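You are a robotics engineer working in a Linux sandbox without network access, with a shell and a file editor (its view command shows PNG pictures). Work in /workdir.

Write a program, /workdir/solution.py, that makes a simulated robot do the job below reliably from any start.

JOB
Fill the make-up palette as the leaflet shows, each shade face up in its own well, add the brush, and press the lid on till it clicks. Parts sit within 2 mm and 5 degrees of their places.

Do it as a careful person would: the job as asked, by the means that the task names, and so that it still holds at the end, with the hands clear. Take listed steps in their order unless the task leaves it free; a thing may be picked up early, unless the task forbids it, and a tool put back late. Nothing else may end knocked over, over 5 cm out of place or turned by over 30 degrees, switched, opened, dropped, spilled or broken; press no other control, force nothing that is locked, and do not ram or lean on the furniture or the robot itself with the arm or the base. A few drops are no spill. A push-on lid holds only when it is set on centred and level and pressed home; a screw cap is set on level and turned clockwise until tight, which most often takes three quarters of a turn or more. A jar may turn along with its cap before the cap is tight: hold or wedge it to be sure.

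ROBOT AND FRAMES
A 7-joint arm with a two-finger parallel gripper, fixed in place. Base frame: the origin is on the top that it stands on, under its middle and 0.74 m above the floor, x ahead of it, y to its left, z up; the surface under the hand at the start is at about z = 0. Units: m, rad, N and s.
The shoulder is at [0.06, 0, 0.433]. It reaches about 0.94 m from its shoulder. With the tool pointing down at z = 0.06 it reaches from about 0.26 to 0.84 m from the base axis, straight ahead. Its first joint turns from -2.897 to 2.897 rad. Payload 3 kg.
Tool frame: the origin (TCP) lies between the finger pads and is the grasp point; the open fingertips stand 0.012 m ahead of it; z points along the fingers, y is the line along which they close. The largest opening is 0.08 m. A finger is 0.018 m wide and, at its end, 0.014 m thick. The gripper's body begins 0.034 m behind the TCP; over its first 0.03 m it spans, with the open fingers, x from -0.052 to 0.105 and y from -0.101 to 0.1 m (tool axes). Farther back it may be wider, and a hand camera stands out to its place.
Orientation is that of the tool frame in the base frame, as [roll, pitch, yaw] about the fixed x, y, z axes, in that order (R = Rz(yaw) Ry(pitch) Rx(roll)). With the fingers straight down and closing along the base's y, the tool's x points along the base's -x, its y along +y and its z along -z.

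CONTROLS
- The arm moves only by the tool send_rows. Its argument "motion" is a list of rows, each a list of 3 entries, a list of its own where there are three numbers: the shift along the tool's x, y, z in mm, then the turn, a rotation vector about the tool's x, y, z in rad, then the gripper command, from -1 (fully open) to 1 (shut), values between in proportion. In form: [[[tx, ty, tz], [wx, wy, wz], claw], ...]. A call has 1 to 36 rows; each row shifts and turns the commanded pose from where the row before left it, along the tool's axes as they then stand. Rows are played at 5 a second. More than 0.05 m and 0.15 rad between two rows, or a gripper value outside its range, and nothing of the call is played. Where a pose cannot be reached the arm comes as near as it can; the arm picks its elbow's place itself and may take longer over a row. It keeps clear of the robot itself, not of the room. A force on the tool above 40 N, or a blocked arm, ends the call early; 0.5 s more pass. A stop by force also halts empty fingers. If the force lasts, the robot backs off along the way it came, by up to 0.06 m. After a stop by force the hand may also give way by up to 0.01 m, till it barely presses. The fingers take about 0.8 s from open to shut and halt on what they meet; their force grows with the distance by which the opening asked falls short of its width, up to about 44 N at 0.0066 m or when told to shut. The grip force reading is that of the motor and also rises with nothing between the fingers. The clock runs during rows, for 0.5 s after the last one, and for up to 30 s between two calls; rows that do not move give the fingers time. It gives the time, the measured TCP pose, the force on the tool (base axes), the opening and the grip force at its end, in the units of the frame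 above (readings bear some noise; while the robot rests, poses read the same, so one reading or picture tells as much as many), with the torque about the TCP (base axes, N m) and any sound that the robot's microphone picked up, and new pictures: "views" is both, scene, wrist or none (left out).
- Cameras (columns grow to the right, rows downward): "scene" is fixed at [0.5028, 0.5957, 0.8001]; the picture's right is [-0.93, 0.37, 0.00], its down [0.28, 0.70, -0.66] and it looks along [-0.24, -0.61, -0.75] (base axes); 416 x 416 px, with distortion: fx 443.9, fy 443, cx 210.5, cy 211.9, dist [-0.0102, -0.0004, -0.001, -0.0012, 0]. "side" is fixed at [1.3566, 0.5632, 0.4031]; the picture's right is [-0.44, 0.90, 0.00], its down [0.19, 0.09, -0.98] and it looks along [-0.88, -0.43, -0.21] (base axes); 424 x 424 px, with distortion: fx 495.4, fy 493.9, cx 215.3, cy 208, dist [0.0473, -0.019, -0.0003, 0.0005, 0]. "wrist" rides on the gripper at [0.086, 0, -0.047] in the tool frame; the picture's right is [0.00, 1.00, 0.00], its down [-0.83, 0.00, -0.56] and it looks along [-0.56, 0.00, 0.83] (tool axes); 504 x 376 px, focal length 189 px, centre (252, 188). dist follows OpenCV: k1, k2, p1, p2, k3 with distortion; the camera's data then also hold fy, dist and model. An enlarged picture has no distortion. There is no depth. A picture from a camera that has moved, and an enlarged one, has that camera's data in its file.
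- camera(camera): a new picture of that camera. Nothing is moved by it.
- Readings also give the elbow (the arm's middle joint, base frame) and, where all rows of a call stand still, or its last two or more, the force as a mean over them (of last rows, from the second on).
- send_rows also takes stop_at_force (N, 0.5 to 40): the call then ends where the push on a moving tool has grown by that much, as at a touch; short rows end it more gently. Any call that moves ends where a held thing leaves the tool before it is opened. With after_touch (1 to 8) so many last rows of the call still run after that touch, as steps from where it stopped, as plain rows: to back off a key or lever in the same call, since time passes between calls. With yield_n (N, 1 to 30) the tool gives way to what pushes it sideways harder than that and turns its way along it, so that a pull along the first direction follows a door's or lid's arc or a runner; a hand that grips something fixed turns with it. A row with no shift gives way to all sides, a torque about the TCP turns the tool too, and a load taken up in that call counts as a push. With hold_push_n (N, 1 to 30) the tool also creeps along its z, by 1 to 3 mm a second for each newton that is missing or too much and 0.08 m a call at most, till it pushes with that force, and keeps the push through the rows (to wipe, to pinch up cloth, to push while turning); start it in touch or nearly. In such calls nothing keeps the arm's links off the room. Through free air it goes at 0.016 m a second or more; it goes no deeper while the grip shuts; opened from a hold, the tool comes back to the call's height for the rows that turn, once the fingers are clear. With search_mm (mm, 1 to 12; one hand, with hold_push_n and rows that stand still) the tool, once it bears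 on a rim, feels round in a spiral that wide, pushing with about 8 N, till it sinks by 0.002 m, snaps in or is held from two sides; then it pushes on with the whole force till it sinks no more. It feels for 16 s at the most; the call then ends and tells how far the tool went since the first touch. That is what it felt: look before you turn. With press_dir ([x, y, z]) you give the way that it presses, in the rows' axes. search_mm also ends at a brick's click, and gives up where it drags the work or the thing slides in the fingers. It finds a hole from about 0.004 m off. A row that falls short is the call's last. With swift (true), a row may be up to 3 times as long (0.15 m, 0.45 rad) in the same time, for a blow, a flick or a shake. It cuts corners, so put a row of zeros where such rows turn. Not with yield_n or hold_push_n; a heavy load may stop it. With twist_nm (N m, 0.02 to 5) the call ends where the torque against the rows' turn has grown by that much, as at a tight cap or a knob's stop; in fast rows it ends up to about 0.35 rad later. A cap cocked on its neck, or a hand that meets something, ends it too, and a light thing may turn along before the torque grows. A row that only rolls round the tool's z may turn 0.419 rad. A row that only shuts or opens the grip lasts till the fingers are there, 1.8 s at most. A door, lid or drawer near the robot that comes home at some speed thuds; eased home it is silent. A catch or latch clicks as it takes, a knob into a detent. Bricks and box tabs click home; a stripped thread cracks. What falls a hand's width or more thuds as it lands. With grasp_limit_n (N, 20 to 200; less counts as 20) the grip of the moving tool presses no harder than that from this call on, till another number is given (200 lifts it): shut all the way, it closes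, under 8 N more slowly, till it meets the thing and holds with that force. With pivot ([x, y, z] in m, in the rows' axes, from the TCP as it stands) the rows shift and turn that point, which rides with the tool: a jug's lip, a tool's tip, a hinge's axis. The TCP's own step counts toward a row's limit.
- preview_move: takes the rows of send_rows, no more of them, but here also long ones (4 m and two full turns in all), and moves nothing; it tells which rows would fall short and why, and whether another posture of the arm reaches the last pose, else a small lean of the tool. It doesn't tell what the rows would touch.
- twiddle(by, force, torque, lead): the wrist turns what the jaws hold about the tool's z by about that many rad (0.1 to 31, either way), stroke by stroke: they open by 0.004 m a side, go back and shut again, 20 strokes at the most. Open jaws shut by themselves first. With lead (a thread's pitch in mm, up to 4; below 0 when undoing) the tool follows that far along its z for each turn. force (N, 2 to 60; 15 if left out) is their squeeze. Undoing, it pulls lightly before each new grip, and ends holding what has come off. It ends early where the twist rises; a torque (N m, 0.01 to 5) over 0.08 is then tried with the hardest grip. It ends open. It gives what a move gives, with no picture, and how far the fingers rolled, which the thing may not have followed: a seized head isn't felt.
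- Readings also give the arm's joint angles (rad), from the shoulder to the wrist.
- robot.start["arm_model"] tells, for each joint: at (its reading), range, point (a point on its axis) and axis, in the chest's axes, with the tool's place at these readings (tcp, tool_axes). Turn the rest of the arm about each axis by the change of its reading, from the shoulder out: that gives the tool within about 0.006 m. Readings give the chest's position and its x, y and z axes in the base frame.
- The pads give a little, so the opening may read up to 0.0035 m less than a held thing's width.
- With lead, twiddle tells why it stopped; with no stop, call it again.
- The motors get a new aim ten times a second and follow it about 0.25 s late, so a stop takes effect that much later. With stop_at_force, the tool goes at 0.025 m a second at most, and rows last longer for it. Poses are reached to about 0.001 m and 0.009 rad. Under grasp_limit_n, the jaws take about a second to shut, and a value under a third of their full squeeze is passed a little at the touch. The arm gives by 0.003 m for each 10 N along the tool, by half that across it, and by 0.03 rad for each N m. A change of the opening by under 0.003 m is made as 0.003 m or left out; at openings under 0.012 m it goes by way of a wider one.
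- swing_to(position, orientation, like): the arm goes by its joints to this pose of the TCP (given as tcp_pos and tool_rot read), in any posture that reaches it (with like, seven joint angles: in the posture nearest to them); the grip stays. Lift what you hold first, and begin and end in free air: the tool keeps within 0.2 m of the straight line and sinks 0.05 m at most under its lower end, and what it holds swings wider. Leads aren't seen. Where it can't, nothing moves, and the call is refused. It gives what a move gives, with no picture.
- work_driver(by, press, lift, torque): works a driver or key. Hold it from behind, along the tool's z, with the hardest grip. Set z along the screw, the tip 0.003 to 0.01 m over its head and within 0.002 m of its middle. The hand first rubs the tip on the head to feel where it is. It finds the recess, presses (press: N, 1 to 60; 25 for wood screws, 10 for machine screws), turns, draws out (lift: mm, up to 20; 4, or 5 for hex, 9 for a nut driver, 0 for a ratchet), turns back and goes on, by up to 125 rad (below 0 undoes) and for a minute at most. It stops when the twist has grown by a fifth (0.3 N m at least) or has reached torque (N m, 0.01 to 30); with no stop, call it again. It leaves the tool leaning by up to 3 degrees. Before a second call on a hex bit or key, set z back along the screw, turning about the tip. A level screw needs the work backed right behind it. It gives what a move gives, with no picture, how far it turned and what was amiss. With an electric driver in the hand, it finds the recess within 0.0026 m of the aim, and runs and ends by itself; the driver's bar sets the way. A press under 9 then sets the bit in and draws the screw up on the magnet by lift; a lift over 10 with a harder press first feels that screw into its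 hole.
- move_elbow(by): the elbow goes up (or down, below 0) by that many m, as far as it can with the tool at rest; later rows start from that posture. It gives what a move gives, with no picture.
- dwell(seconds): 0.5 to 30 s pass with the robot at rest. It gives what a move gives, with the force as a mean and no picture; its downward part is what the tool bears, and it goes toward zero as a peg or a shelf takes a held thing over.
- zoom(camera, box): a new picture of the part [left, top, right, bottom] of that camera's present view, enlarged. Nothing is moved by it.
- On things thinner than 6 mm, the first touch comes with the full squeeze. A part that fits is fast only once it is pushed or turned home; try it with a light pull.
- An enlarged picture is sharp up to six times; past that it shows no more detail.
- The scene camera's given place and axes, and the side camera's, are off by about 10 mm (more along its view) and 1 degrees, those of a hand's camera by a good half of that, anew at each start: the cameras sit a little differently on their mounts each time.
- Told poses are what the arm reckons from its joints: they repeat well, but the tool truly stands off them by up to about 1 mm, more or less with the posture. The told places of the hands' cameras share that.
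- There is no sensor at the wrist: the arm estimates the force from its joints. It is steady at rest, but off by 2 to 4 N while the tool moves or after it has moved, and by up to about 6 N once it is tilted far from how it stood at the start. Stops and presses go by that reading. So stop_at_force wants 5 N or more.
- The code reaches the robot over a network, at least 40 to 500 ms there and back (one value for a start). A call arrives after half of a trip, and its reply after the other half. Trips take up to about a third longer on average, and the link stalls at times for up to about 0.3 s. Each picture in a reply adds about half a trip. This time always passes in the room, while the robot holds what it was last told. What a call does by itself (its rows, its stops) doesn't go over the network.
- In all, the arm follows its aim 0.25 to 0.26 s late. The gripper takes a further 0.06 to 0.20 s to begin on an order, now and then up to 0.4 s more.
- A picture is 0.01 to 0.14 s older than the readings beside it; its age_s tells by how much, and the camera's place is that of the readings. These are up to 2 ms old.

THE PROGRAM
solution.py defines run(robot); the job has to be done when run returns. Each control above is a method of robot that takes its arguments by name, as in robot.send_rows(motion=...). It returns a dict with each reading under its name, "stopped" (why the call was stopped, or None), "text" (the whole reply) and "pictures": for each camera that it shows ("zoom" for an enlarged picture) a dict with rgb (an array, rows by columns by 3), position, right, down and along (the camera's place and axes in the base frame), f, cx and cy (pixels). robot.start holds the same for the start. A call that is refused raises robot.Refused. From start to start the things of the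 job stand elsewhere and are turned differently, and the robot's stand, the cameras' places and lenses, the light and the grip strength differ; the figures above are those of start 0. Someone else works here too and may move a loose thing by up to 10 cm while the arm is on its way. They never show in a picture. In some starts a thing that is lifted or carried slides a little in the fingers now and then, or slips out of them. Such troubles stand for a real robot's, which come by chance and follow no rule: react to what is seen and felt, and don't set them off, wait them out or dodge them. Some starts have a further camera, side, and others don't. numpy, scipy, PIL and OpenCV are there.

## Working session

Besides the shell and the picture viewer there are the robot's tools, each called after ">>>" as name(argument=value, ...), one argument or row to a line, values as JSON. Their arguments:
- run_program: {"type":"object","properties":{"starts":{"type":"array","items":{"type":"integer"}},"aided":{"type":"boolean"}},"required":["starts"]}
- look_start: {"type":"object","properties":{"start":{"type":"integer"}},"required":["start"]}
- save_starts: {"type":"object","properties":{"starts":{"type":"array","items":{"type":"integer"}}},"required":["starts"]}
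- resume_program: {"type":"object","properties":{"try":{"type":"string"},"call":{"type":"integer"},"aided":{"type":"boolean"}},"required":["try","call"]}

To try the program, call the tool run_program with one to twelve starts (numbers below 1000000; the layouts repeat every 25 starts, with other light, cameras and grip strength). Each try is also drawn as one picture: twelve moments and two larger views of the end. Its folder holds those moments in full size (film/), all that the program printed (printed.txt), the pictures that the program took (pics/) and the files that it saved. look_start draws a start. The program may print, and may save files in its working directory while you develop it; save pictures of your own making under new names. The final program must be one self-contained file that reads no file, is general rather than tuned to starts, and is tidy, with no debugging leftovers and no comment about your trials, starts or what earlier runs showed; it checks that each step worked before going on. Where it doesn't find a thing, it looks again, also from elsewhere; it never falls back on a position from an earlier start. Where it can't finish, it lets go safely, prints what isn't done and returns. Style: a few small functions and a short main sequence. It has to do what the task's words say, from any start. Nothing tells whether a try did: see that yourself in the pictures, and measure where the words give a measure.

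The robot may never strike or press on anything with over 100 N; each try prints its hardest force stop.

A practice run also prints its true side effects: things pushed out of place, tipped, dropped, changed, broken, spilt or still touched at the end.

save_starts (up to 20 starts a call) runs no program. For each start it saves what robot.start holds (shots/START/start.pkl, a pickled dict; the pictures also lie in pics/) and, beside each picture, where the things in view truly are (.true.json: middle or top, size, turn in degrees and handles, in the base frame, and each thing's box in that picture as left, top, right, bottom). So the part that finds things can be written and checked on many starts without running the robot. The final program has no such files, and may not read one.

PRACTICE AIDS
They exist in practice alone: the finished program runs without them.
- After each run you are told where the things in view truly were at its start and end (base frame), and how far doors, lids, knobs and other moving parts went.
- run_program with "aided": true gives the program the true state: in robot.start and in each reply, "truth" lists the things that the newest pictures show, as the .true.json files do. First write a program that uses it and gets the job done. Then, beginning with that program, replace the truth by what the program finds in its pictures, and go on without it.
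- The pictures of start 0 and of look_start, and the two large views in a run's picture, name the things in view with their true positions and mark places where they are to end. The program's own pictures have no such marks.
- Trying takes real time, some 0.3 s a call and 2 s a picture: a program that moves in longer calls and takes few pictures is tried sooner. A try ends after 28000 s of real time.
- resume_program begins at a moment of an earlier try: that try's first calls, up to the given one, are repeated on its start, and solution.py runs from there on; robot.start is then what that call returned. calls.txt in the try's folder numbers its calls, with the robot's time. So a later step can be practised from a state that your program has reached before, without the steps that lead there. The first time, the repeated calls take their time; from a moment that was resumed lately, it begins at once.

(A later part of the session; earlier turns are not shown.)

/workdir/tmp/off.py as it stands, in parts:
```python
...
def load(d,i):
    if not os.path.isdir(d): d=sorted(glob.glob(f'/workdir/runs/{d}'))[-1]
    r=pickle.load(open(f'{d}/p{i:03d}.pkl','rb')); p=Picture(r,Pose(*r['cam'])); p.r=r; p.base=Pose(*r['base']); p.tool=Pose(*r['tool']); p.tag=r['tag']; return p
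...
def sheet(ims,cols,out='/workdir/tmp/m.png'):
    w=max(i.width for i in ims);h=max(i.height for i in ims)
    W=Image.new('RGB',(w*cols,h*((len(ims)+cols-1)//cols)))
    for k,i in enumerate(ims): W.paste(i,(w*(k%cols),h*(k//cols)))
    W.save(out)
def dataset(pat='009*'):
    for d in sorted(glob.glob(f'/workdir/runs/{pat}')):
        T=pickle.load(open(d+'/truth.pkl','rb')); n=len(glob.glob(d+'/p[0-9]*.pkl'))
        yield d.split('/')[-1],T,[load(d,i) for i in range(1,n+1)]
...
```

```bash
cd /workdir && cat src/b_case.py src/dev.py tmp/off.py tmp/col1.py; ls tmp runs | head -100; nproc; free -g
```

```text
# ---------------------------------------------------------------- finding outlines in pictures
# An outline is a function of the eye's place in a thing's own frame. It gives the points of the
# edges that are seen from there and their directions.

def edge_maps(picture, area, z, step):
    """For each of twelve directions, a map of how clearly an edge crosses it in the plane at z."""
    flat, seen = picture.from_above(area, z, step)
    flat = cv2.GaussianBlur(np.log(flat + 25), (0, 0), 0.7)
    dx, dy = (cv2.Sobel(flat, cv2.CV_32F, *order, scale=1 / 8) for order in ((1, 0), (0, 1)))
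    slopes = [np.linalg.norm(np.cos(a) * dx + np.sin(a) * dy, axis=2) for a in np.arange(12) * np.pi / 12]
    clear = [np.maximum(slopes[k] - 1.5 * slopes[k - 6], 0) * seen for k in range(12)]
    return [np.float32(c / (c + 0.025)) for c in clear]


def match(picture, outline, poses, reach, step):
    """Slides the outline of each pose over the level plane, by up to reach.

    Gives a map of the best scores and a function that gives the pose behind a cell of that map."""
    middle = np.mean([pose.p for pose in poses], axis=0)
    shapes = []
    for pose in poses:
        points, tangents = outline(pose.inverse(picture.camera.p))
        a, b = (picture.on_plane(picture.project(pose(q)), middle[2]) for q in (points, points + 1e-4 * tangents))
        direction = np.round(heading((b - a).T) / np.pi * 12 + 6).astype(int) % 12
        shapes.append(np.c_[np.round((a - middle)[:, :2] / step).astype(int), direction])
    slide, pad = int(reach / step), min(max(np.abs(shape[:, :2]).max() for shape in shapes), 400)
    half = (slide + pad) * step
    maps = edge_maps(picture, (middle[0] - half, middle[0] + half + step / 2,
                               middle[1] - half, middle[1] + half + step / 2), middle[2], step)
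    scores = np.zeros((len(poses), 2 * slide + 1, 2 * slide + 1), np.float32)
    for score, shape in zip(scores, shapes):
        for x, y, direction in np.clip(shape, -pad, pad) + [pad, pad, 0]:
            score += maps[direction][y:y + 2 * slide + 1, x:x + 2 * slide + 1]
        score /= len(shape)
    return scores, lambda k, row, column: poses[k].moved(np.array([column - slide, row - slide, 0]) * step)


def best_matches(picture, outline, poses, reach, step, count=1):
    """The best places of the count poses that match best, each with its score."""
    scores, pose_at = match(picture, outline, poses, reach, step)
    order = np.argsort(-scores.max((1, 2)))[:count]
    return [(scores[k].max(), pose_at(k, *np.unravel_index(scores[k].argmax(), scores[k].shape))) for k in order]


def find_edges(picture, points, tangents, reach):
    """Looks across each point for the strongest edge: its pixel, the normal there, its strength."""
    pixels = picture.project(points)
    normals = unit(picture.project(points + 1e-4 * tangents) - pixels)[:, ::-1] * [-1, 1]
    reach = max(reach * picture.f / np.linalg.norm(points.mean(0) - picture.camera.p), 1.5)
    steps = np.arange(-reach - 0.5, reach + 0.51, 0.25)
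    profile = picture.colours(pixels[:, None] + steps[:, None] * normals[:, None])
    slope = np.linalg.norm(profile[:, 4:] - profile[:, :-4], axis=2) / np.sqrt(3)
    peak = slope.argmax(1)
    weights = np.maximum(slope - 0.7 * slope.max(1, keepdims=True), 0)
    weights *= np.abs(np.arange(slope.shape[1]) - peak[:, None]) <= 4
    offsets = weights @ steps[2:-2] / (weights.sum(1) + 1e-9)
    inside = (peak > 0) & (peak < slope.shape[1] - 1)
    return pixels + offsets[:, None] * normals, normals, slope.max(1) * inside


def fit(pictures, outline, start, spread, reaches):
    """Fits a pose to the edges near its outline; spread is how far its six values may be off.

    Gives the pose and how well the edges bear it out, from 0 to 1."""
    x, support = np.zeros(6), 0.0
    for reach in reaches:
        pose, seen = start.moved(x[:3], x[3:]), []
        for picture in pictures:
            points, tangents = outline(pose.inverse(picture.camera.p))
            free = picture.shows(picture.project(pose(points)), 3)
            if free.sum() < 8:
                return pose, 0.0
            points, tangents = points[free], tangents[free]
            seen.append((picture, points, *find_edges(picture, pose(points), tangents @ pose.R.T, reach)))

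        def misses(x):
            pose = start.moved(x[:3], x[3:])
            return np.concatenate([np.sum((picture.project(pose(points)) - found) * normals, 1)
                                   for picture, points, found, normals, _ in seen])

        strength = np.concatenate([view[-1] for view in seen])
        trust = strength ** 2 / (strength ** 2 + 9)
        width = reach * pictures[-1].f / np.linalg.norm(pose.p - pictures[-1].camera.p)
        for scale in np.maximum(width * np.array([1, 0.5, 0.25, 0.15]), 0.5):
            miss = misses(x)
            slopes = np.transpose([(misses(x + d) - miss) / 1e-6 for d in np.eye(6) * 1e-6])
            weight = trust / (1 + (miss / scale) ** 2)
            prior = 1 / np.square(spread)
            x = x - np.linalg.solve(slopes.T * weight @ slopes + np.diag(prior), slopes.T @ (weight * miss) + prior * x)
        support = np.mean(trust / (1 + (misses(x) / 0.8) ** 4))
    return start.moved(x[:3], x[3:]), support


def fixed_outline(*pieces):
    """An outline that looks the same from everywhere, from pairs of points and outward directions."""
    points, outward = (np.vstack(part) for part in zip(*pieces))
    return lambda eye: (points, np.cross(UP, outward))


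def level_poses(at, yaws):
    return [Pose(np.array(at, float), turn(yaw * UP)) for yaw in yaws]


# ---------------------------------------------------------------- the case

def case_outline(names=PLAN):
    """The rims of these wells, about the middle of the case's top."""
    return fixed_outline(*[(points - CASE_TOP * UP, out) for points, out in map(well_rim, names)])


def calibrate(arm, pictures):
    """Fits the case's pose and the camera's mount to pictures of the wells from several sides."""
    outline, top = case_outline(), Pose(CASE_TOP * UP)
    points, views = outline(None)[0][::5], []
    for picture in pictures:
        guesses = [pose for lift in np.arange(-0.024, 0.025, 0.004)
                   for pose in level_poses(top(lift * UP), np.arange(-0.08, 0.09, 0.02))]
        _, rough = best_matches(picture, outline, guesses, 0.04, 0.0015)[0]
        case, support = fit([picture], outline, rough, [0.01] * 3 + [0.03] * 3, (0.003, 0.003, 0.002, 0.001, 0.001))
        log('view', _, support, case.p)
        if support > 0.7:
            told = arm.base.inverse * picture.camera * arm.mount_error.inverse
            views.append((picture, told, picture.project(case(points))))
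    if len(views) < 3:
        return False

    def corrected(x):
        return Pose(np.array([x[0], x[1], 0]), turn(x[2] * UP)) * arm.base, Pose(x[3:6], turn(x[6:9]))

    def misses(x):
        base, error = corrected(x)
        out = [picture.project(top(points), (base * told * error).moved(own[:3], own[3:])) - pixels
               for (picture, told, pixels), own in zip(views, x[9:].reshape(-1, 6))]
        return np.r_[np.ravel(out) / 0.3, x / spread]

    spread = np.r_[[0.1] * 3, [0.01] * 3, [0.015] * 3, ([0.0004] * 3 + [0.001] * 3) * len(views)]
    x = least_squares(misses, 0 * spread, x_scale=1e-3).x
    log('calib', (x[:9] * 1e3).round(1), (x[9:].reshape(-1, 6) * 1e3).round(1).tolist())
    arm.base, arm.mount_error = corrected(x)
    return True


def view_poses(arm, at, distance, yaws, pitches):
    """Tool poses that aim the camera at a point; yaws count from the robot's outward direction."""
    bearing = heading(at - arm.base(SHOULDER))
    for yaw, pitch in product(yaws, pitches):
        R = tool_axes(bearing + yaw, pitch)
        yield Pose(at - R @ arm.mount(distance * UP), R)


def visit(arm, poses):
    """Goes to the first of the poses that the arm can reach; tells whether there was one."""
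    for pose in poses:
        route = arm.route(pose)
        if arm.can_follow(route):
            return not arm.follow(route)
    return False


def find_case(arm):
    """Finds the case, makes its frame the arm's frame and calibrates the hand's camera on it."""
    arm.go(arm.pose.moved(0.04 * UP))
    middle = CASE_TOP * UP
    for bearing in (0.0, 0.8, -0.8, 1.5, -1.5):
        arm.base = Pose(np.zeros(3))
        visit(arm, [from_polar([bearing, 0.36, 0.36, 0, 0, 0.4])])
        ahead = turn(bearing * UP) @ [0.35, 0, CASE_TOP]
        score, case = best_matches(arm.picture(), case_outline(),
                                   level_poses(ahead, np.radians(range(0, 360, 3))), 0.45, 0.003)[0]
        log('spot', score, case.p, heading(case.R[:, 0]))
        if score < 0.3:
            continue
        arm.base, pictures = case.moved(-middle).inverse, []
        for yaws in ((-1.2, -0.9, -0.6), (0, 0.3), (1.2, 0.9, 0.6), (2.6, 2.2, 3.0)):
            if visit(arm, view_poses(arm, middle, 0.26, yaws, (0.55, 0.3, 0.7, 0.0))):
                pictures.append(arm.picture(middle, 1.7))
        if calibrate(arm, pictures):
            return
    raise Trouble("the case was not found")


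import pickle as _pk, time as _time
_LOG = open('log.txt', 'w')
def log(*a):
    print(*[np.round(v, 4).tolist() if isinstance(v, (np.ndarray, float)) else v for v in a], file=_LOG, flush=True)
_n = [0]
TAG = ['']
_pic = Arm.picture
def _picture(self, at=None, zoom=1.0):
    p = _pic(self, at, zoom)
    _n[0] += 1
    p.id = _n[0]
    _pk.dump(dict(rgb=p.rgb, f=p.f, cx=p.centre[0] + .5, cy=p.centre[1] + .5, cam=(p.camera.p, p.camera.R), base=(self.base.p, self.base.R),
                  tool=(self.pose.p, self.pose.R), mount=(self.mount.p, self.mount.R), opening=self.opening, at=at, tag=TAG[0],
                  truth=self.reply.get('truth'), joints=self.reply['joint angles']), open(f'p{_n[0]:03d}.pkl', 'wb'))
    log(f'  [pic {_n[0]}]', TAG[0], 't', self.reply['t'])
    return p
Arm.picture = _picture

import sys,glob,pickle,time,importlib.util,os
import numpy as np
from PIL import Image, ImageDraw
src=''.join(open(f).read() for f in sorted(glob.glob('/workdir/src/[a-z]_*.py')))
exec(compile(src,'sol','exec'),globals())
def log(*a): print(*[np.round(v, 4).tolist() if isinstance(v, (np.ndarray, float,np.floating)) else v for v in a])
def load(d,i):
    if not os.path.isdir(d): d=sorted(glob.glob(f'/workdir/runs/{d}'))[-1]
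    r=pickle.load(open(f'{d}/p{i:03d}.pkl','rb')); p=Picture(r,Pose(*r['cam'])); p.r=r; p.base=Pose(*r['base']); p.tool=Pose(*r['tool']); p.tag=r['tag']; return p
def draw(p,items,scale=1,crop=None):
    im=Image.fromarray(p.rgb).resize((int(504*scale),int(376*scale)),Image.BICUBIC); D=ImageDraw.Draw(im)
    for it in items:
        outline,pose,col=it[:3]
        pts=outline(pose.inverse(p.camera.p))[0]
        for u,v in (p.project(pose(pts))+.5)*scale: D.ellipse([u-.7,v-.7,u+.7,v+.7],fill=col)
        if len(it)>3: D.text(tuple((p.project(pose.p)+.5)*scale+[8,8]),it[3],fill=col)
    return im if crop is None else im.crop([int(c*scale) for c in crop])
def sheet(ims,cols,out='/workdir/tmp/m.png'):
    w=max(i.width for i in ims);h=max(i.height for i in ims)
    W=Image.new('RGB',(w*cols,h*((len(ims)+cols-1)//cols)))
    for k,i in enumerate(ims): W.paste(i,(w*(k%cols),h*(k//cols)))
    W.save(out)
def dataset(pat='009*'):
    for d in sorted(glob.glob(f'/workdir/runs/{pat}')):
        T=pickle.load(open(d+'/truth.pkl','rb')); n=len(glob.glob(d+'/p[0-9]*.pkl'))
        yield d.split('/')[-1],T,[load(d,i) for i in range(1,n+1)]
def tpose(p,t): return p.base*Pose(np.array(t['centre']),turn(np.radians(t['yaw'])*UP))
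def rectimg(p,pose,z,hx,hy,res):
    x,y=np.meshgrid(np.arange(-hx,hx,res),np.arange(hy,-hy,-res))
    uv=p.project(pose(np.dstack([x,y,0*x+z]))).astype(np.float32)
    return Image.fromarray(cv2.remap(p.rgb,uv,None,cv2.INTER_CUBIC))
def run(robot):
    arm = Arm(robot)
    T={t['name']:t for t in robot.start['truth']}
    find_case(arm)
    c=arm.base.inverse; log('case',c.p,np.degrees(heading(c.R[:,0])), T.get('empty palette case',{}).get('centre'))
    def elbow():
        if abs(arm.reply['joint angles'][2])>0.7:
            j=arm.reply['joint angles']
            try: arm.reply=robot.move_elbow(by=0.3); log('elbow',j,arm.reply['joint angles'],arm.reply['stopped'])
            except robot.Refused as e: log('elbow refused',e)
    TAG[0]='survey'
    for X in (0.28,0.0,-0.28):
        at=np.array([X,0.0,0.02]); elbow()
        ok=visit(arm, view_poses(arm, at, 0.42, (0,0.4,-0.4), (0.55,0.3,0.7)))
        log('survey',ok,arm.reply['joint angles'])
        r=robot.camera(camera='wrist'); T.update({t['name']:t for t in r['truth']})
        arm.picture(at,1.6)
    _pk.dump(T,open('truth.pkl','wb'))
    for n,t in T.items():
        odd=t.get('tilt',0)>3 or any(w in n for w in ('white','lid','brush','peach'))
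        if not any(w in n for w in (' pan','brush','lid')): continue
        at=arm.base(t['centre']); TAG[0]=n
        for yaws in ([(0,-0.5,0.5,3.14),(1.5,1.0,2.0,2.6,3.14,0.5)] if odd else [(0,-0.5,0.5,3.14)]):
            d=0.25 if 'lid' in n else 0.19; elbow()
            ok=visit(arm, (q for q in view_poses(arm, at, d, yaws, (0.0,0.3,0.55,-0.3)) if q.p[1]<0.2))
            log(n,ok,arm.reply['joint angles'])
            if ok: arm.picture(at,1.5 if 'lid' in n else 2.7 if 'brush' in n else 4)
    TAG[0]='leaflet'
    R=tool_axes(np.pi/2,-0.3); at=np.array([0,0.32,0.14])
    if visit(arm,[Pose(np.array([0,0.12,0.3]),R)]): arm.picture(at,2.5)
runs:
003_start9
004_start0
005_start0
006_start0
007_start0
008_start17
008_start5
009_start12
009_start16
009_start24
009_start30
009_start32
009_start34
009_start36
009_start42
009_start44
009_start46

tmp:
ba.py
col1.py
ex1.py
ex2.py
ex3.py
exlib.py
m.png
m2.png
mont.py
off.py
pm.py
scenes0.png
scenes1.png
scenes2.png
tab.py
tab2.py
vis.py
2
               total        used        free      shared  buff/cache   available
Mem:               3           0           3           0           0           3
Swap:              0           0           0
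```

```bash
cd /workdir && cat tmp/tab.py; python3 tmp/tab.py 2>&1 | head -120; cat tmp/pm.py; python3 -c "
import json;d=json.load(open('shots/9/pics/000_wrist.true.json')) ;print(json.dumps(d)[:1500])"; ls shots/9 shots/9/pics
```

```text
import json,glob,numpy as np
def truth(i):
    T={}
    for f in glob.glob(f'/workdir/shots/{i}/pics/*.true.json'):
        for t in json.load(open(f))['things']: T[t['name']]=t
    return T
def frame(T):
    b=T['empty palette case']; a=np.radians(b['yaw'])
    R=np.array([[np.cos(a),np.sin(a)],[-np.sin(a),np.cos(a)]])
    c=np.array(b['centre'][:2])+R.T@[0,0.04]
    return b,R,c
if __name__=='__main__':
  for i in range(25):
    T=truth(i)
    b,R,c=frame(T)
    rb=R@-c
    print(i,'case',b['centre'],b['yaw'],'robot in board',rb.round(2),len(T))
    s=''
    for n in ['clear palette lid','palette leaflet','small eyeshadow brush','berry blusher pan','peach blusher pan']:
        if n not in T: s+=' MISSING '+n; continue
        t=T[n];p=R@(np.array(t['centre'][:2])-c)
        s+=f" {n.split()[-1][:4]}({p[0]*1e3:.0f},{p[1]*1e3:.0f},{t['centre'][2]*1e3:.0f},y{(t['yaw']-b['yaw']+180)%360-180:.0f},t{t['tilt']},r{np.hypot(*t['centre'][:2]):.2f})"
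    print('   ',s)
    s=''
    for n,t in T.items():
        if 'eyeshadow pan' in n and (t['tilt']>2 or np.hypot(*t['centre'][:2])<0.27 or np.hypot(*t['centre'][:2])>.76): 
            p=R@(np.array(t['centre'][:2])-c)
            s+=f" {n.split()[0]}({p[0]*1e3:.0f},{p[1]*1e3:.0f},{t['centre'][2]*1e3:.0f}) r{np.hypot(*t['centre'][:2]):.2f} t{t['tilt']};"
    print('   ',s)
0 case [0.294, -0.082, 0.025] -135.0 robot in board [ 0.15 -0.31] 16
     lid(243,90,36,y0,t0,r0.41) leaf(-1,285,133,y0,t0,r0.61) brus(-47,129,24,y7,t11,r0.48) pan(270,-115,23,y-2,t0,r0.23) pan(190,-115,23,y1,t0,r0.19)
     purple(-290,-183,14) r0.46 t43; brown(-35,-194,6) r0.22 t0;
1 case [0.4, -0.266, 0.025] 180.0 robot in board [ 0.4  -0.31] 16
     lid(243,90,36,y0,t0,r0.43) leaf(-0,285,133,y0,t0,r0.71) brus(-109,105,24,y-47,t0,r0.65) pan(270,-115,23,y-2,t0,r0.23) pan(190,-115,23,y1,t0,r0.28)
     pink(-329,116,24) r0.84 t0; brown(-175,-183,14) r0.59 t43; black(-232,117,24) r0.76 t0;
2 case [0.266, 0.2, 0.025] -90.0 robot in board [ 0.2  -0.31] 16
     lid(243,90,36,y0,t0,r0.40) leaf(0,285,133,y0,t0,r0.62) brus(-108,145,24,y-164,t0,r0.55) pan(357,-35,23,y24,t0,r0.31) pan(190,-115,23,y1,t0,r0.19)
     brown(-376,-100,14) r0.61 t50; teal(-336,-180,15) r0.55 t52; black(-374,31,15) r0.67 t56;
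3 case [0.294, -0.082, 0.025] -135.0 robot in board [ 0.15 -0.31] 16
     lid(243,90,36,y0,t0,r0.41) MISSING palette leaflet brus(-187,-30,24,y176,t0,r0.44) pan(270,-115,23,y-2,t0,r0.23) pan(190,-115,23,y1,t0,r0.19)
     orange(-83,-217,6) r0.25 t0;
4 case [0.4, -0.266, 0.025] 180.0 robot in board [ 0.4  -0.31] 16
     lid(291,40,36,y16,t0,r0.36) leaf(-0,285,133,y0,t0,r0.71) brus(-100,119,24,y166,t0,r0.66) pan(270,-115,23,y-2,t0,r0.23) pan(190,-115,23,y1,t0,r0.28)
     pink(-345,4,24) r0.81 t0; brown(-374,-136,15) r0.79 t58; teal(-296,-180,15) r0.71 t53;
5 case [0.4, -0.266, 0.025] 180.0 robot in board [ 0.4  -0.31] 15
     lid(243,90,36,y0,t0,r0.43) MISSING palette leaflet brus(-122,115,24,y102,t0,r0.67) pan(270,-115,23,y-2,t0,r0.23) pan(374,-49,18,y-90,t38,r0.26)
     white(-35,-185,15) r0.45 t90; orange(-363,-39,24) r0.81 t0; pink(-385,44,6) r0.86 t0; teal(-386,-145,6) r0.80 t0;
6 case [0.259, -0.117, 0.025] -135.0 robot in board [ 0.1  -0.31] 16
     lid(243,90,36,y0,t0,r0.42) leaf(33,292,133,y0,t0,r0.60) brus(-71,157,24,y168,t0,r0.49) pan(270,-115,23,y-2,t0,r0.26) pan(191,-115,23,y1,t0,r0.21)
     orange(-86,-166,24) r0.23 t0;
7 case [0.259, -0.117, 0.025] -135.0 robot in board [ 0.1  -0.31] 16
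     lid(298,67,36,y-3,t0,r0.42) leaf(-77,294,133,y0,t0,r0.63) brus(-66,79,24,y-7,t0,r0.42) pan(270,-115,23,y-2,t0,r0.26) pan(191,-115,23,y1,t0,r0.21)
     purple(-235,-179,15) r0.36 t56; brown(-376,-156,15) r0.50 t90; blue(-76,-201,6) r0.21 t0; black(-375,91,14) r0.62 t49;
8 case [0.365, -0.011, 0.025] -135.0 robot in board [ 0.25 -0.31] 14
     lid(243,90,36,y0,t0,r0.40) MISSING palette leaflet brus(-88,122,24,y70,t0,r0.55) pan(346,-41,23,y94,t0,r0.28) pan(190,-114,23,y1,t0,r0.20)
    
9 case [0.294, -0.082, 0.025] -135.0 robot in board [ 0.15 -0.31] 16
     lid(288,76,36,y167,t0,r0.41) leaf(-1,285,133,y0,t0,r0.61) brus(-137,131,24,y144,t0,r0.52) pan(270,-115,23,y-2,t0,r0.23) pan(190,-115,23,y1,t0,r0.19)
     white(-157,-205,5) r0.32 t177; purple(-86,-198,5) r0.26 t177;
10 case [0.33, -0.047, 0.025] -135.0 robot in board [ 0.2  -0.31] 15
     lid(243,89,36,y0,t0,r0.40) MISSING palette leaflet brus(-77,111,24,y-130,t0,r0.50) pan(270,-115,23,y-2,t0,r0.20) pan(9,-161,23,y-180,t0,r0.24)
     brown(-204,-183,14) r0.42 t46;
11 case [0.266, 0.4, 0.025] -90.0 robot in board [ 0.4  -0.31] 14
     lid(243,90,36,y0,t0,r0.43) MISSING palette leaflet brus(-77,118,24,y-111,t0,r0.64) pan(348,-37,23,y-71,t0,r0.27) pan(190,-115,23,y1,t0,r0.28)
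     white(-376,-56,14) r0.82 t49; pink(-262,141,24) r0.80 t0; purple(-342,-207,5) r0.75 t177; black(-289,79,24) r0.79 t0;
12 case [0.266, 0.4, 0.025] -90.0 robot in board [ 0.4  -0.31] 15
     lid(243,90,36,y0,t0,r0.43) MISSING palette leaflet brus(-48,138,24,y-22,t101,r0.63) pan(-40,-176,21,y-23,t33,r0.46) pan(374,-60,18,y90,t38,r0.25)
     white(-376,-127,14) r0.80 t48; pink(-316,-4,24) r0.78 t0; purple(-331,-54,24) r0.77 t0; black(-244,126,24) r0.78 t0;
13 case [0.365, -0.011, 0.025] -135.0 robot in board [ 0.25 -0.31] 16
     lid(243,90,36,y0,t0,r0.40) leaf(0,285,133,y0,t0,r0.64) brus(-85,157,24,y14,t0,r0.57) pan(16,-162,23,y85,t0,r0.27) pan(190,-114,23,y1,t0,r0.20)
     brown(-301,-184,15) r0.56 t90;
14 case [0.3, -0.266, 0.025] 180.0 robot in board [ 0.3  -0.31] 16
     lid(243,90,36,y0,t0,r0.40) leaf(-0,285,133,y0,t0,r0.66) brus(-52,116,24,y61,t0,r0.55) pan(270,-115,23,y-2,t0,r0.19) pan(190,-115,23,y1,t0,r0.22)
     white(-91,-199,5) r0.41 t177;
15 case [0.266, 0.4, 0.025] -90.0 robot in board [ 0.4  -0.31] 16
     lid(243,90,36,y0,t0,r0.43) leaf(0,285,133,y0,t0,r0.71) brus(-184,74,24,y-142,t0,r0.70) pan(270,-115,23,y-2,t0,r0.23) pan(190,-115,23,y1,t0,r0.28)
     pink(-269,143,24) r0.81 t0; teal(-378,-52,14) r0.82 t44; blue(-310,-179,15) r0.72 t55; black(-347,104,24) r0.85 t0;
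16 case [0.3, -0.266, 0.025] 180.0 robot in board [ 0.3  -0.31] 16
     lid(308,130,33,y-93,t6,r0.44) leaf(-0,285,133,y0,t0,r0.66) brus(-190,91,24,y10,t0,r0.63) pan(270,-115,23,y-2,t0,r0.19) pan(190,-115,23,y1,t0,r0.22)
    
17 case [0.259, -0.117, 0.025] -135.0 robot in board [ 0.1  -0.31] 16
     lid(299,54,36,y1,t0,r0.41) MISSING palette leaflet brus(-28,131,24,y-14,t0,r0.46) pan(270,-115,23,y-2,t0,r0.26) pan(191,-115,23,y1,t0,r0.21)
     white(-170,-180,15) r0.30 t49; orange(-227,-179,15) r0.35 t55; teal(-318,-203,5) r0.43 t177; blue(-67,-209,6) r0.19 t0;
18 case [0.266, 0.4, 0.025] -90.0 robot in board [ 0.4  -0.31] 15
     lid(243,90,36,y0,t0,r0.43) MISSING palette leaflet brus(-137,108,24,y127,t11,r0.68) pan(270,-115,23,y-2,t0,r0.23) pan(-40,-217,5,y177,t0,r0.45)
     orange(-377,-142,14) r0.79 t45; pink(-352,57,24) r0.84 t0; black(-331,115,24) r0.84 t0;
Traceback (most recent call last):
  File "/workdir/tmp/tab.py", line 15, in <module>
    b,R,c=frame(T)
          ~~~~~^^^
  File "/workdir/tmp/tab.py", line 8, in frame
    b=T['empty palette case']; a=np.radians(b['yaw'])
      ~^^^^^^^^^^^^^^^^^^^^^^
KeyError: 'empty palette case'
import sys,pickle,glob
from PIL import Image, ImageDraw
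# pm.py out cols scale dir:ids ...
out,cols,scale=sys.argv[1],int(sys.argv[2]),float(sys.argv[3])
ims=[]
for a in sys.argv[4:]:
    d,ids=a.split(':'); d=sorted(glob.glob(f'/workdir/runs/{d}'))[-1]
    for r in ids.split(','):
        r=[int(v) for v in r.split('-')]
        for i in range(r[0],r[-1]+1):
            try: p=pickle.load(open(f'{d}/p{i:03d}.pkl','rb'))
            except FileNotFoundError: continue
            im=Image.fromarray(p['rgb']); im=im.resize((int(im.width*scale),int(im.height*scale)),Image.LANCZOS)
            ImageDraw.Draw(im).text((2,2),f"{d.split('/')[-1]} {i} {p['tag']}",fill='yellow'); ims.append(im)
w,h=ims[0].size
W=Image.new('RGB',(w*cols,h*((len(ims)+cols-1)//cols)))
for k,i in enumerate(ims): W.paste(i,(w*(k%cols),h*(k//cols)))
W.save(out)
{"time_s": 0.0, "things": [{"name": "white eyeshadow pan", "centre": [0.288, 0.146, 0.005], "size": [0.03, 0.03, 0.012], "yaw": 74.0, "tilt": 177, "foot_top_z": [-0.001, 0.012], "box": [468, 105, 492, 122]}, {"name": "gold eyeshadow pan", "centre": [0.46, -0.038, 0.024], "size": [0.03, 0.03, 0.012], "yaw": 144.0, "tilt": 0, "foot_top_z": [0.018, 0.03], "box": [355, 183, 370, 196]}, {"name": "orange eyeshadow pan", "centre": [0.445, 0.088, 0.024], "size": [0.03, 0.03, 0.012], "yaw": 3.0, "tilt": 0, "foot_top_z": [0.018, 0.03], "box": [409, 178, 426, 191]}, {"name": "pink eyeshadow pan", "centre": [0.57, -0.025, 0.024], "size": [0.03, 0.03, 0.012], "yaw": -58.0, "tilt": 0, "foot_top_z": [0.018, 0.03], "box": [347, 217, 360, 227]}, {"name": "purple eyeshadow pan", "centre": [0.243, 0.091, 0.005], "size": [0.03, 0.03, 0.012], "yaw": 126.0, "tilt": 177, "foot_top_z": [-0.001, 0.012], "box": [455, 78, 479, 97]}, {"name": "brown eyeshadow pan", "centre": [0.407, 0.246, 0.006], "size": [0.03, 0.03, 0.012], "yaw":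 117.0, "tilt": 0, "foot_top_z": [0.0, 0.012], "box": [479, 160, 499, 174]}, {"name": "teal eyeshadow pan", "centre": [0.4, 0.123, 0.024], "size": [0.03, 0.03, 0.012], "yaw": -149.0, "tilt": 0, "foot_top_z": [0.018, 0.03], "box": [434, 161, 453, 175]}, {"name": "blue eyeshadow pan", "centre": [0.487, 0.131, 0.024], "size": [0.03, 0.03, 0.012], "yaw": -87.0, "tilt": 0, "foot_top_z": [0.018, 0.03], "box": [419, 193, 435, 205]}, {"name": "black eyeshadow pan", "centre": [0.586, 
shots/9:
pics
start.pkl

shots/9/pics:
000_scene.json
000_scene.png
000_scene.true.json
000_side.json
000_side.png
000_side.true.json
000_wrist.json
000_wrist.png
000_wrist.true.json
```

View /workdir/tmp/scenes0.png

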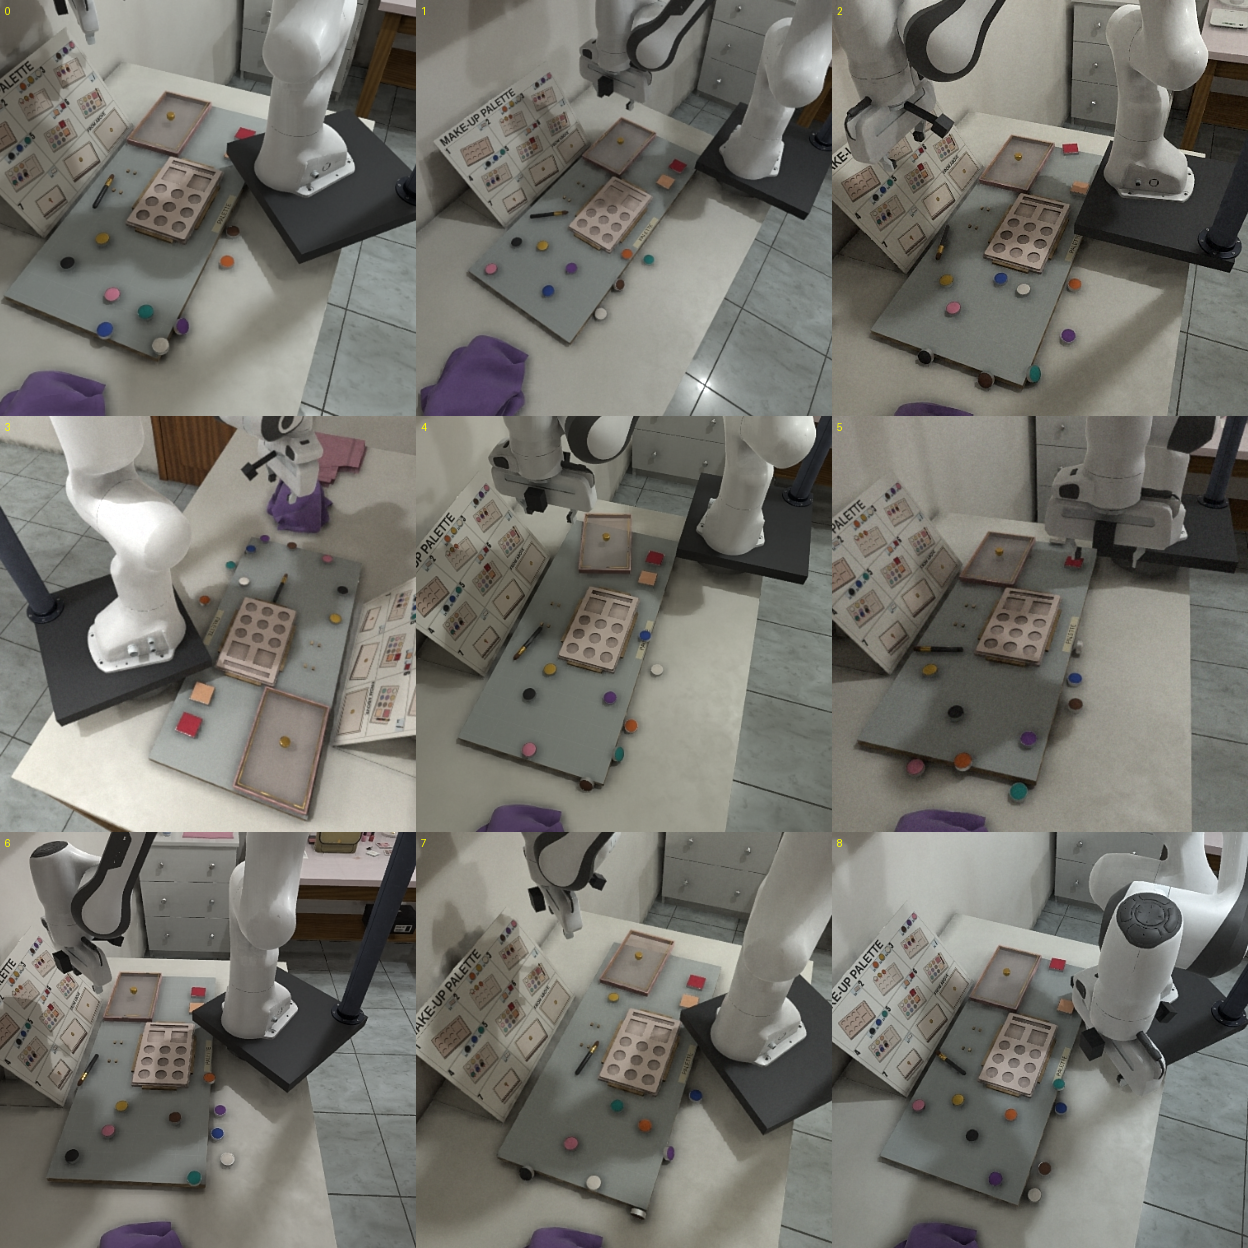

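```bash
cd /workdir && python3 tmp/pm.py tmp/m.png 4 0.8 009_start34:6-25
```

```text
(no output)
```

View /workdir/tmp/m.png

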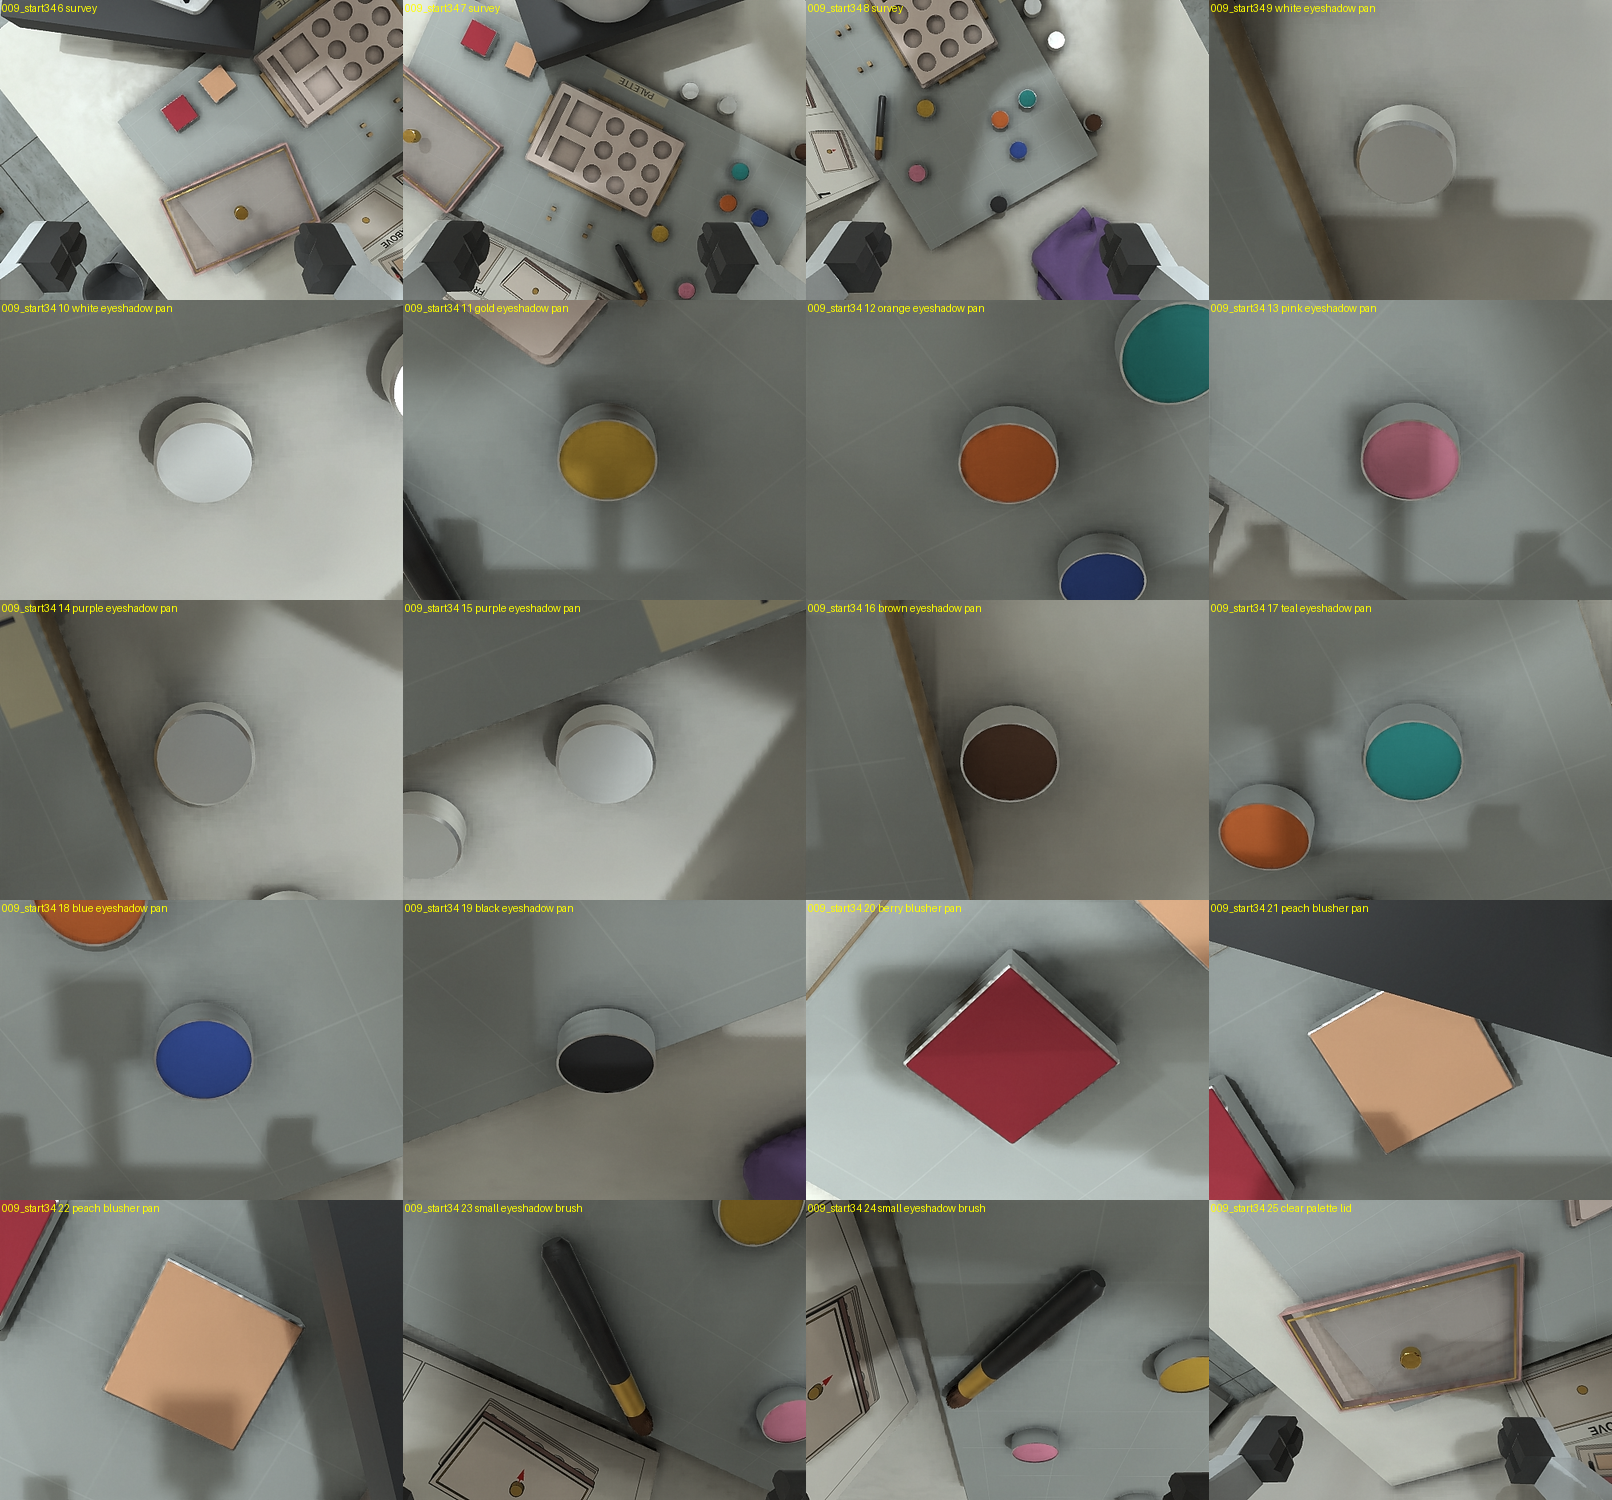

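```bash
cd /workdir && cat > tmp/odd.py <<'E'
exec(open('/workdir/tmp/off.py').read())
ims=[];ims2=[]
for name,T,P in dataset():
    for p in P:
        if p.tag in T and 'pan' in p.tag:
            t=T[p.tag]
            if t['tilt']>3 or 'white' in p.tag:
                im=Image.fromarray(p.rgb).crop((152,88,352,288)); 
                ImageDraw.Draw(im).text((2,2),f"{name[-2:]} {p.tag.split()[0]} t{t['tilt']}",fill='yellow'); ims.append(im)
print(len(ims)); sheet(ims,9)
E
python3 tmp/odd.py
```

```text
46
```

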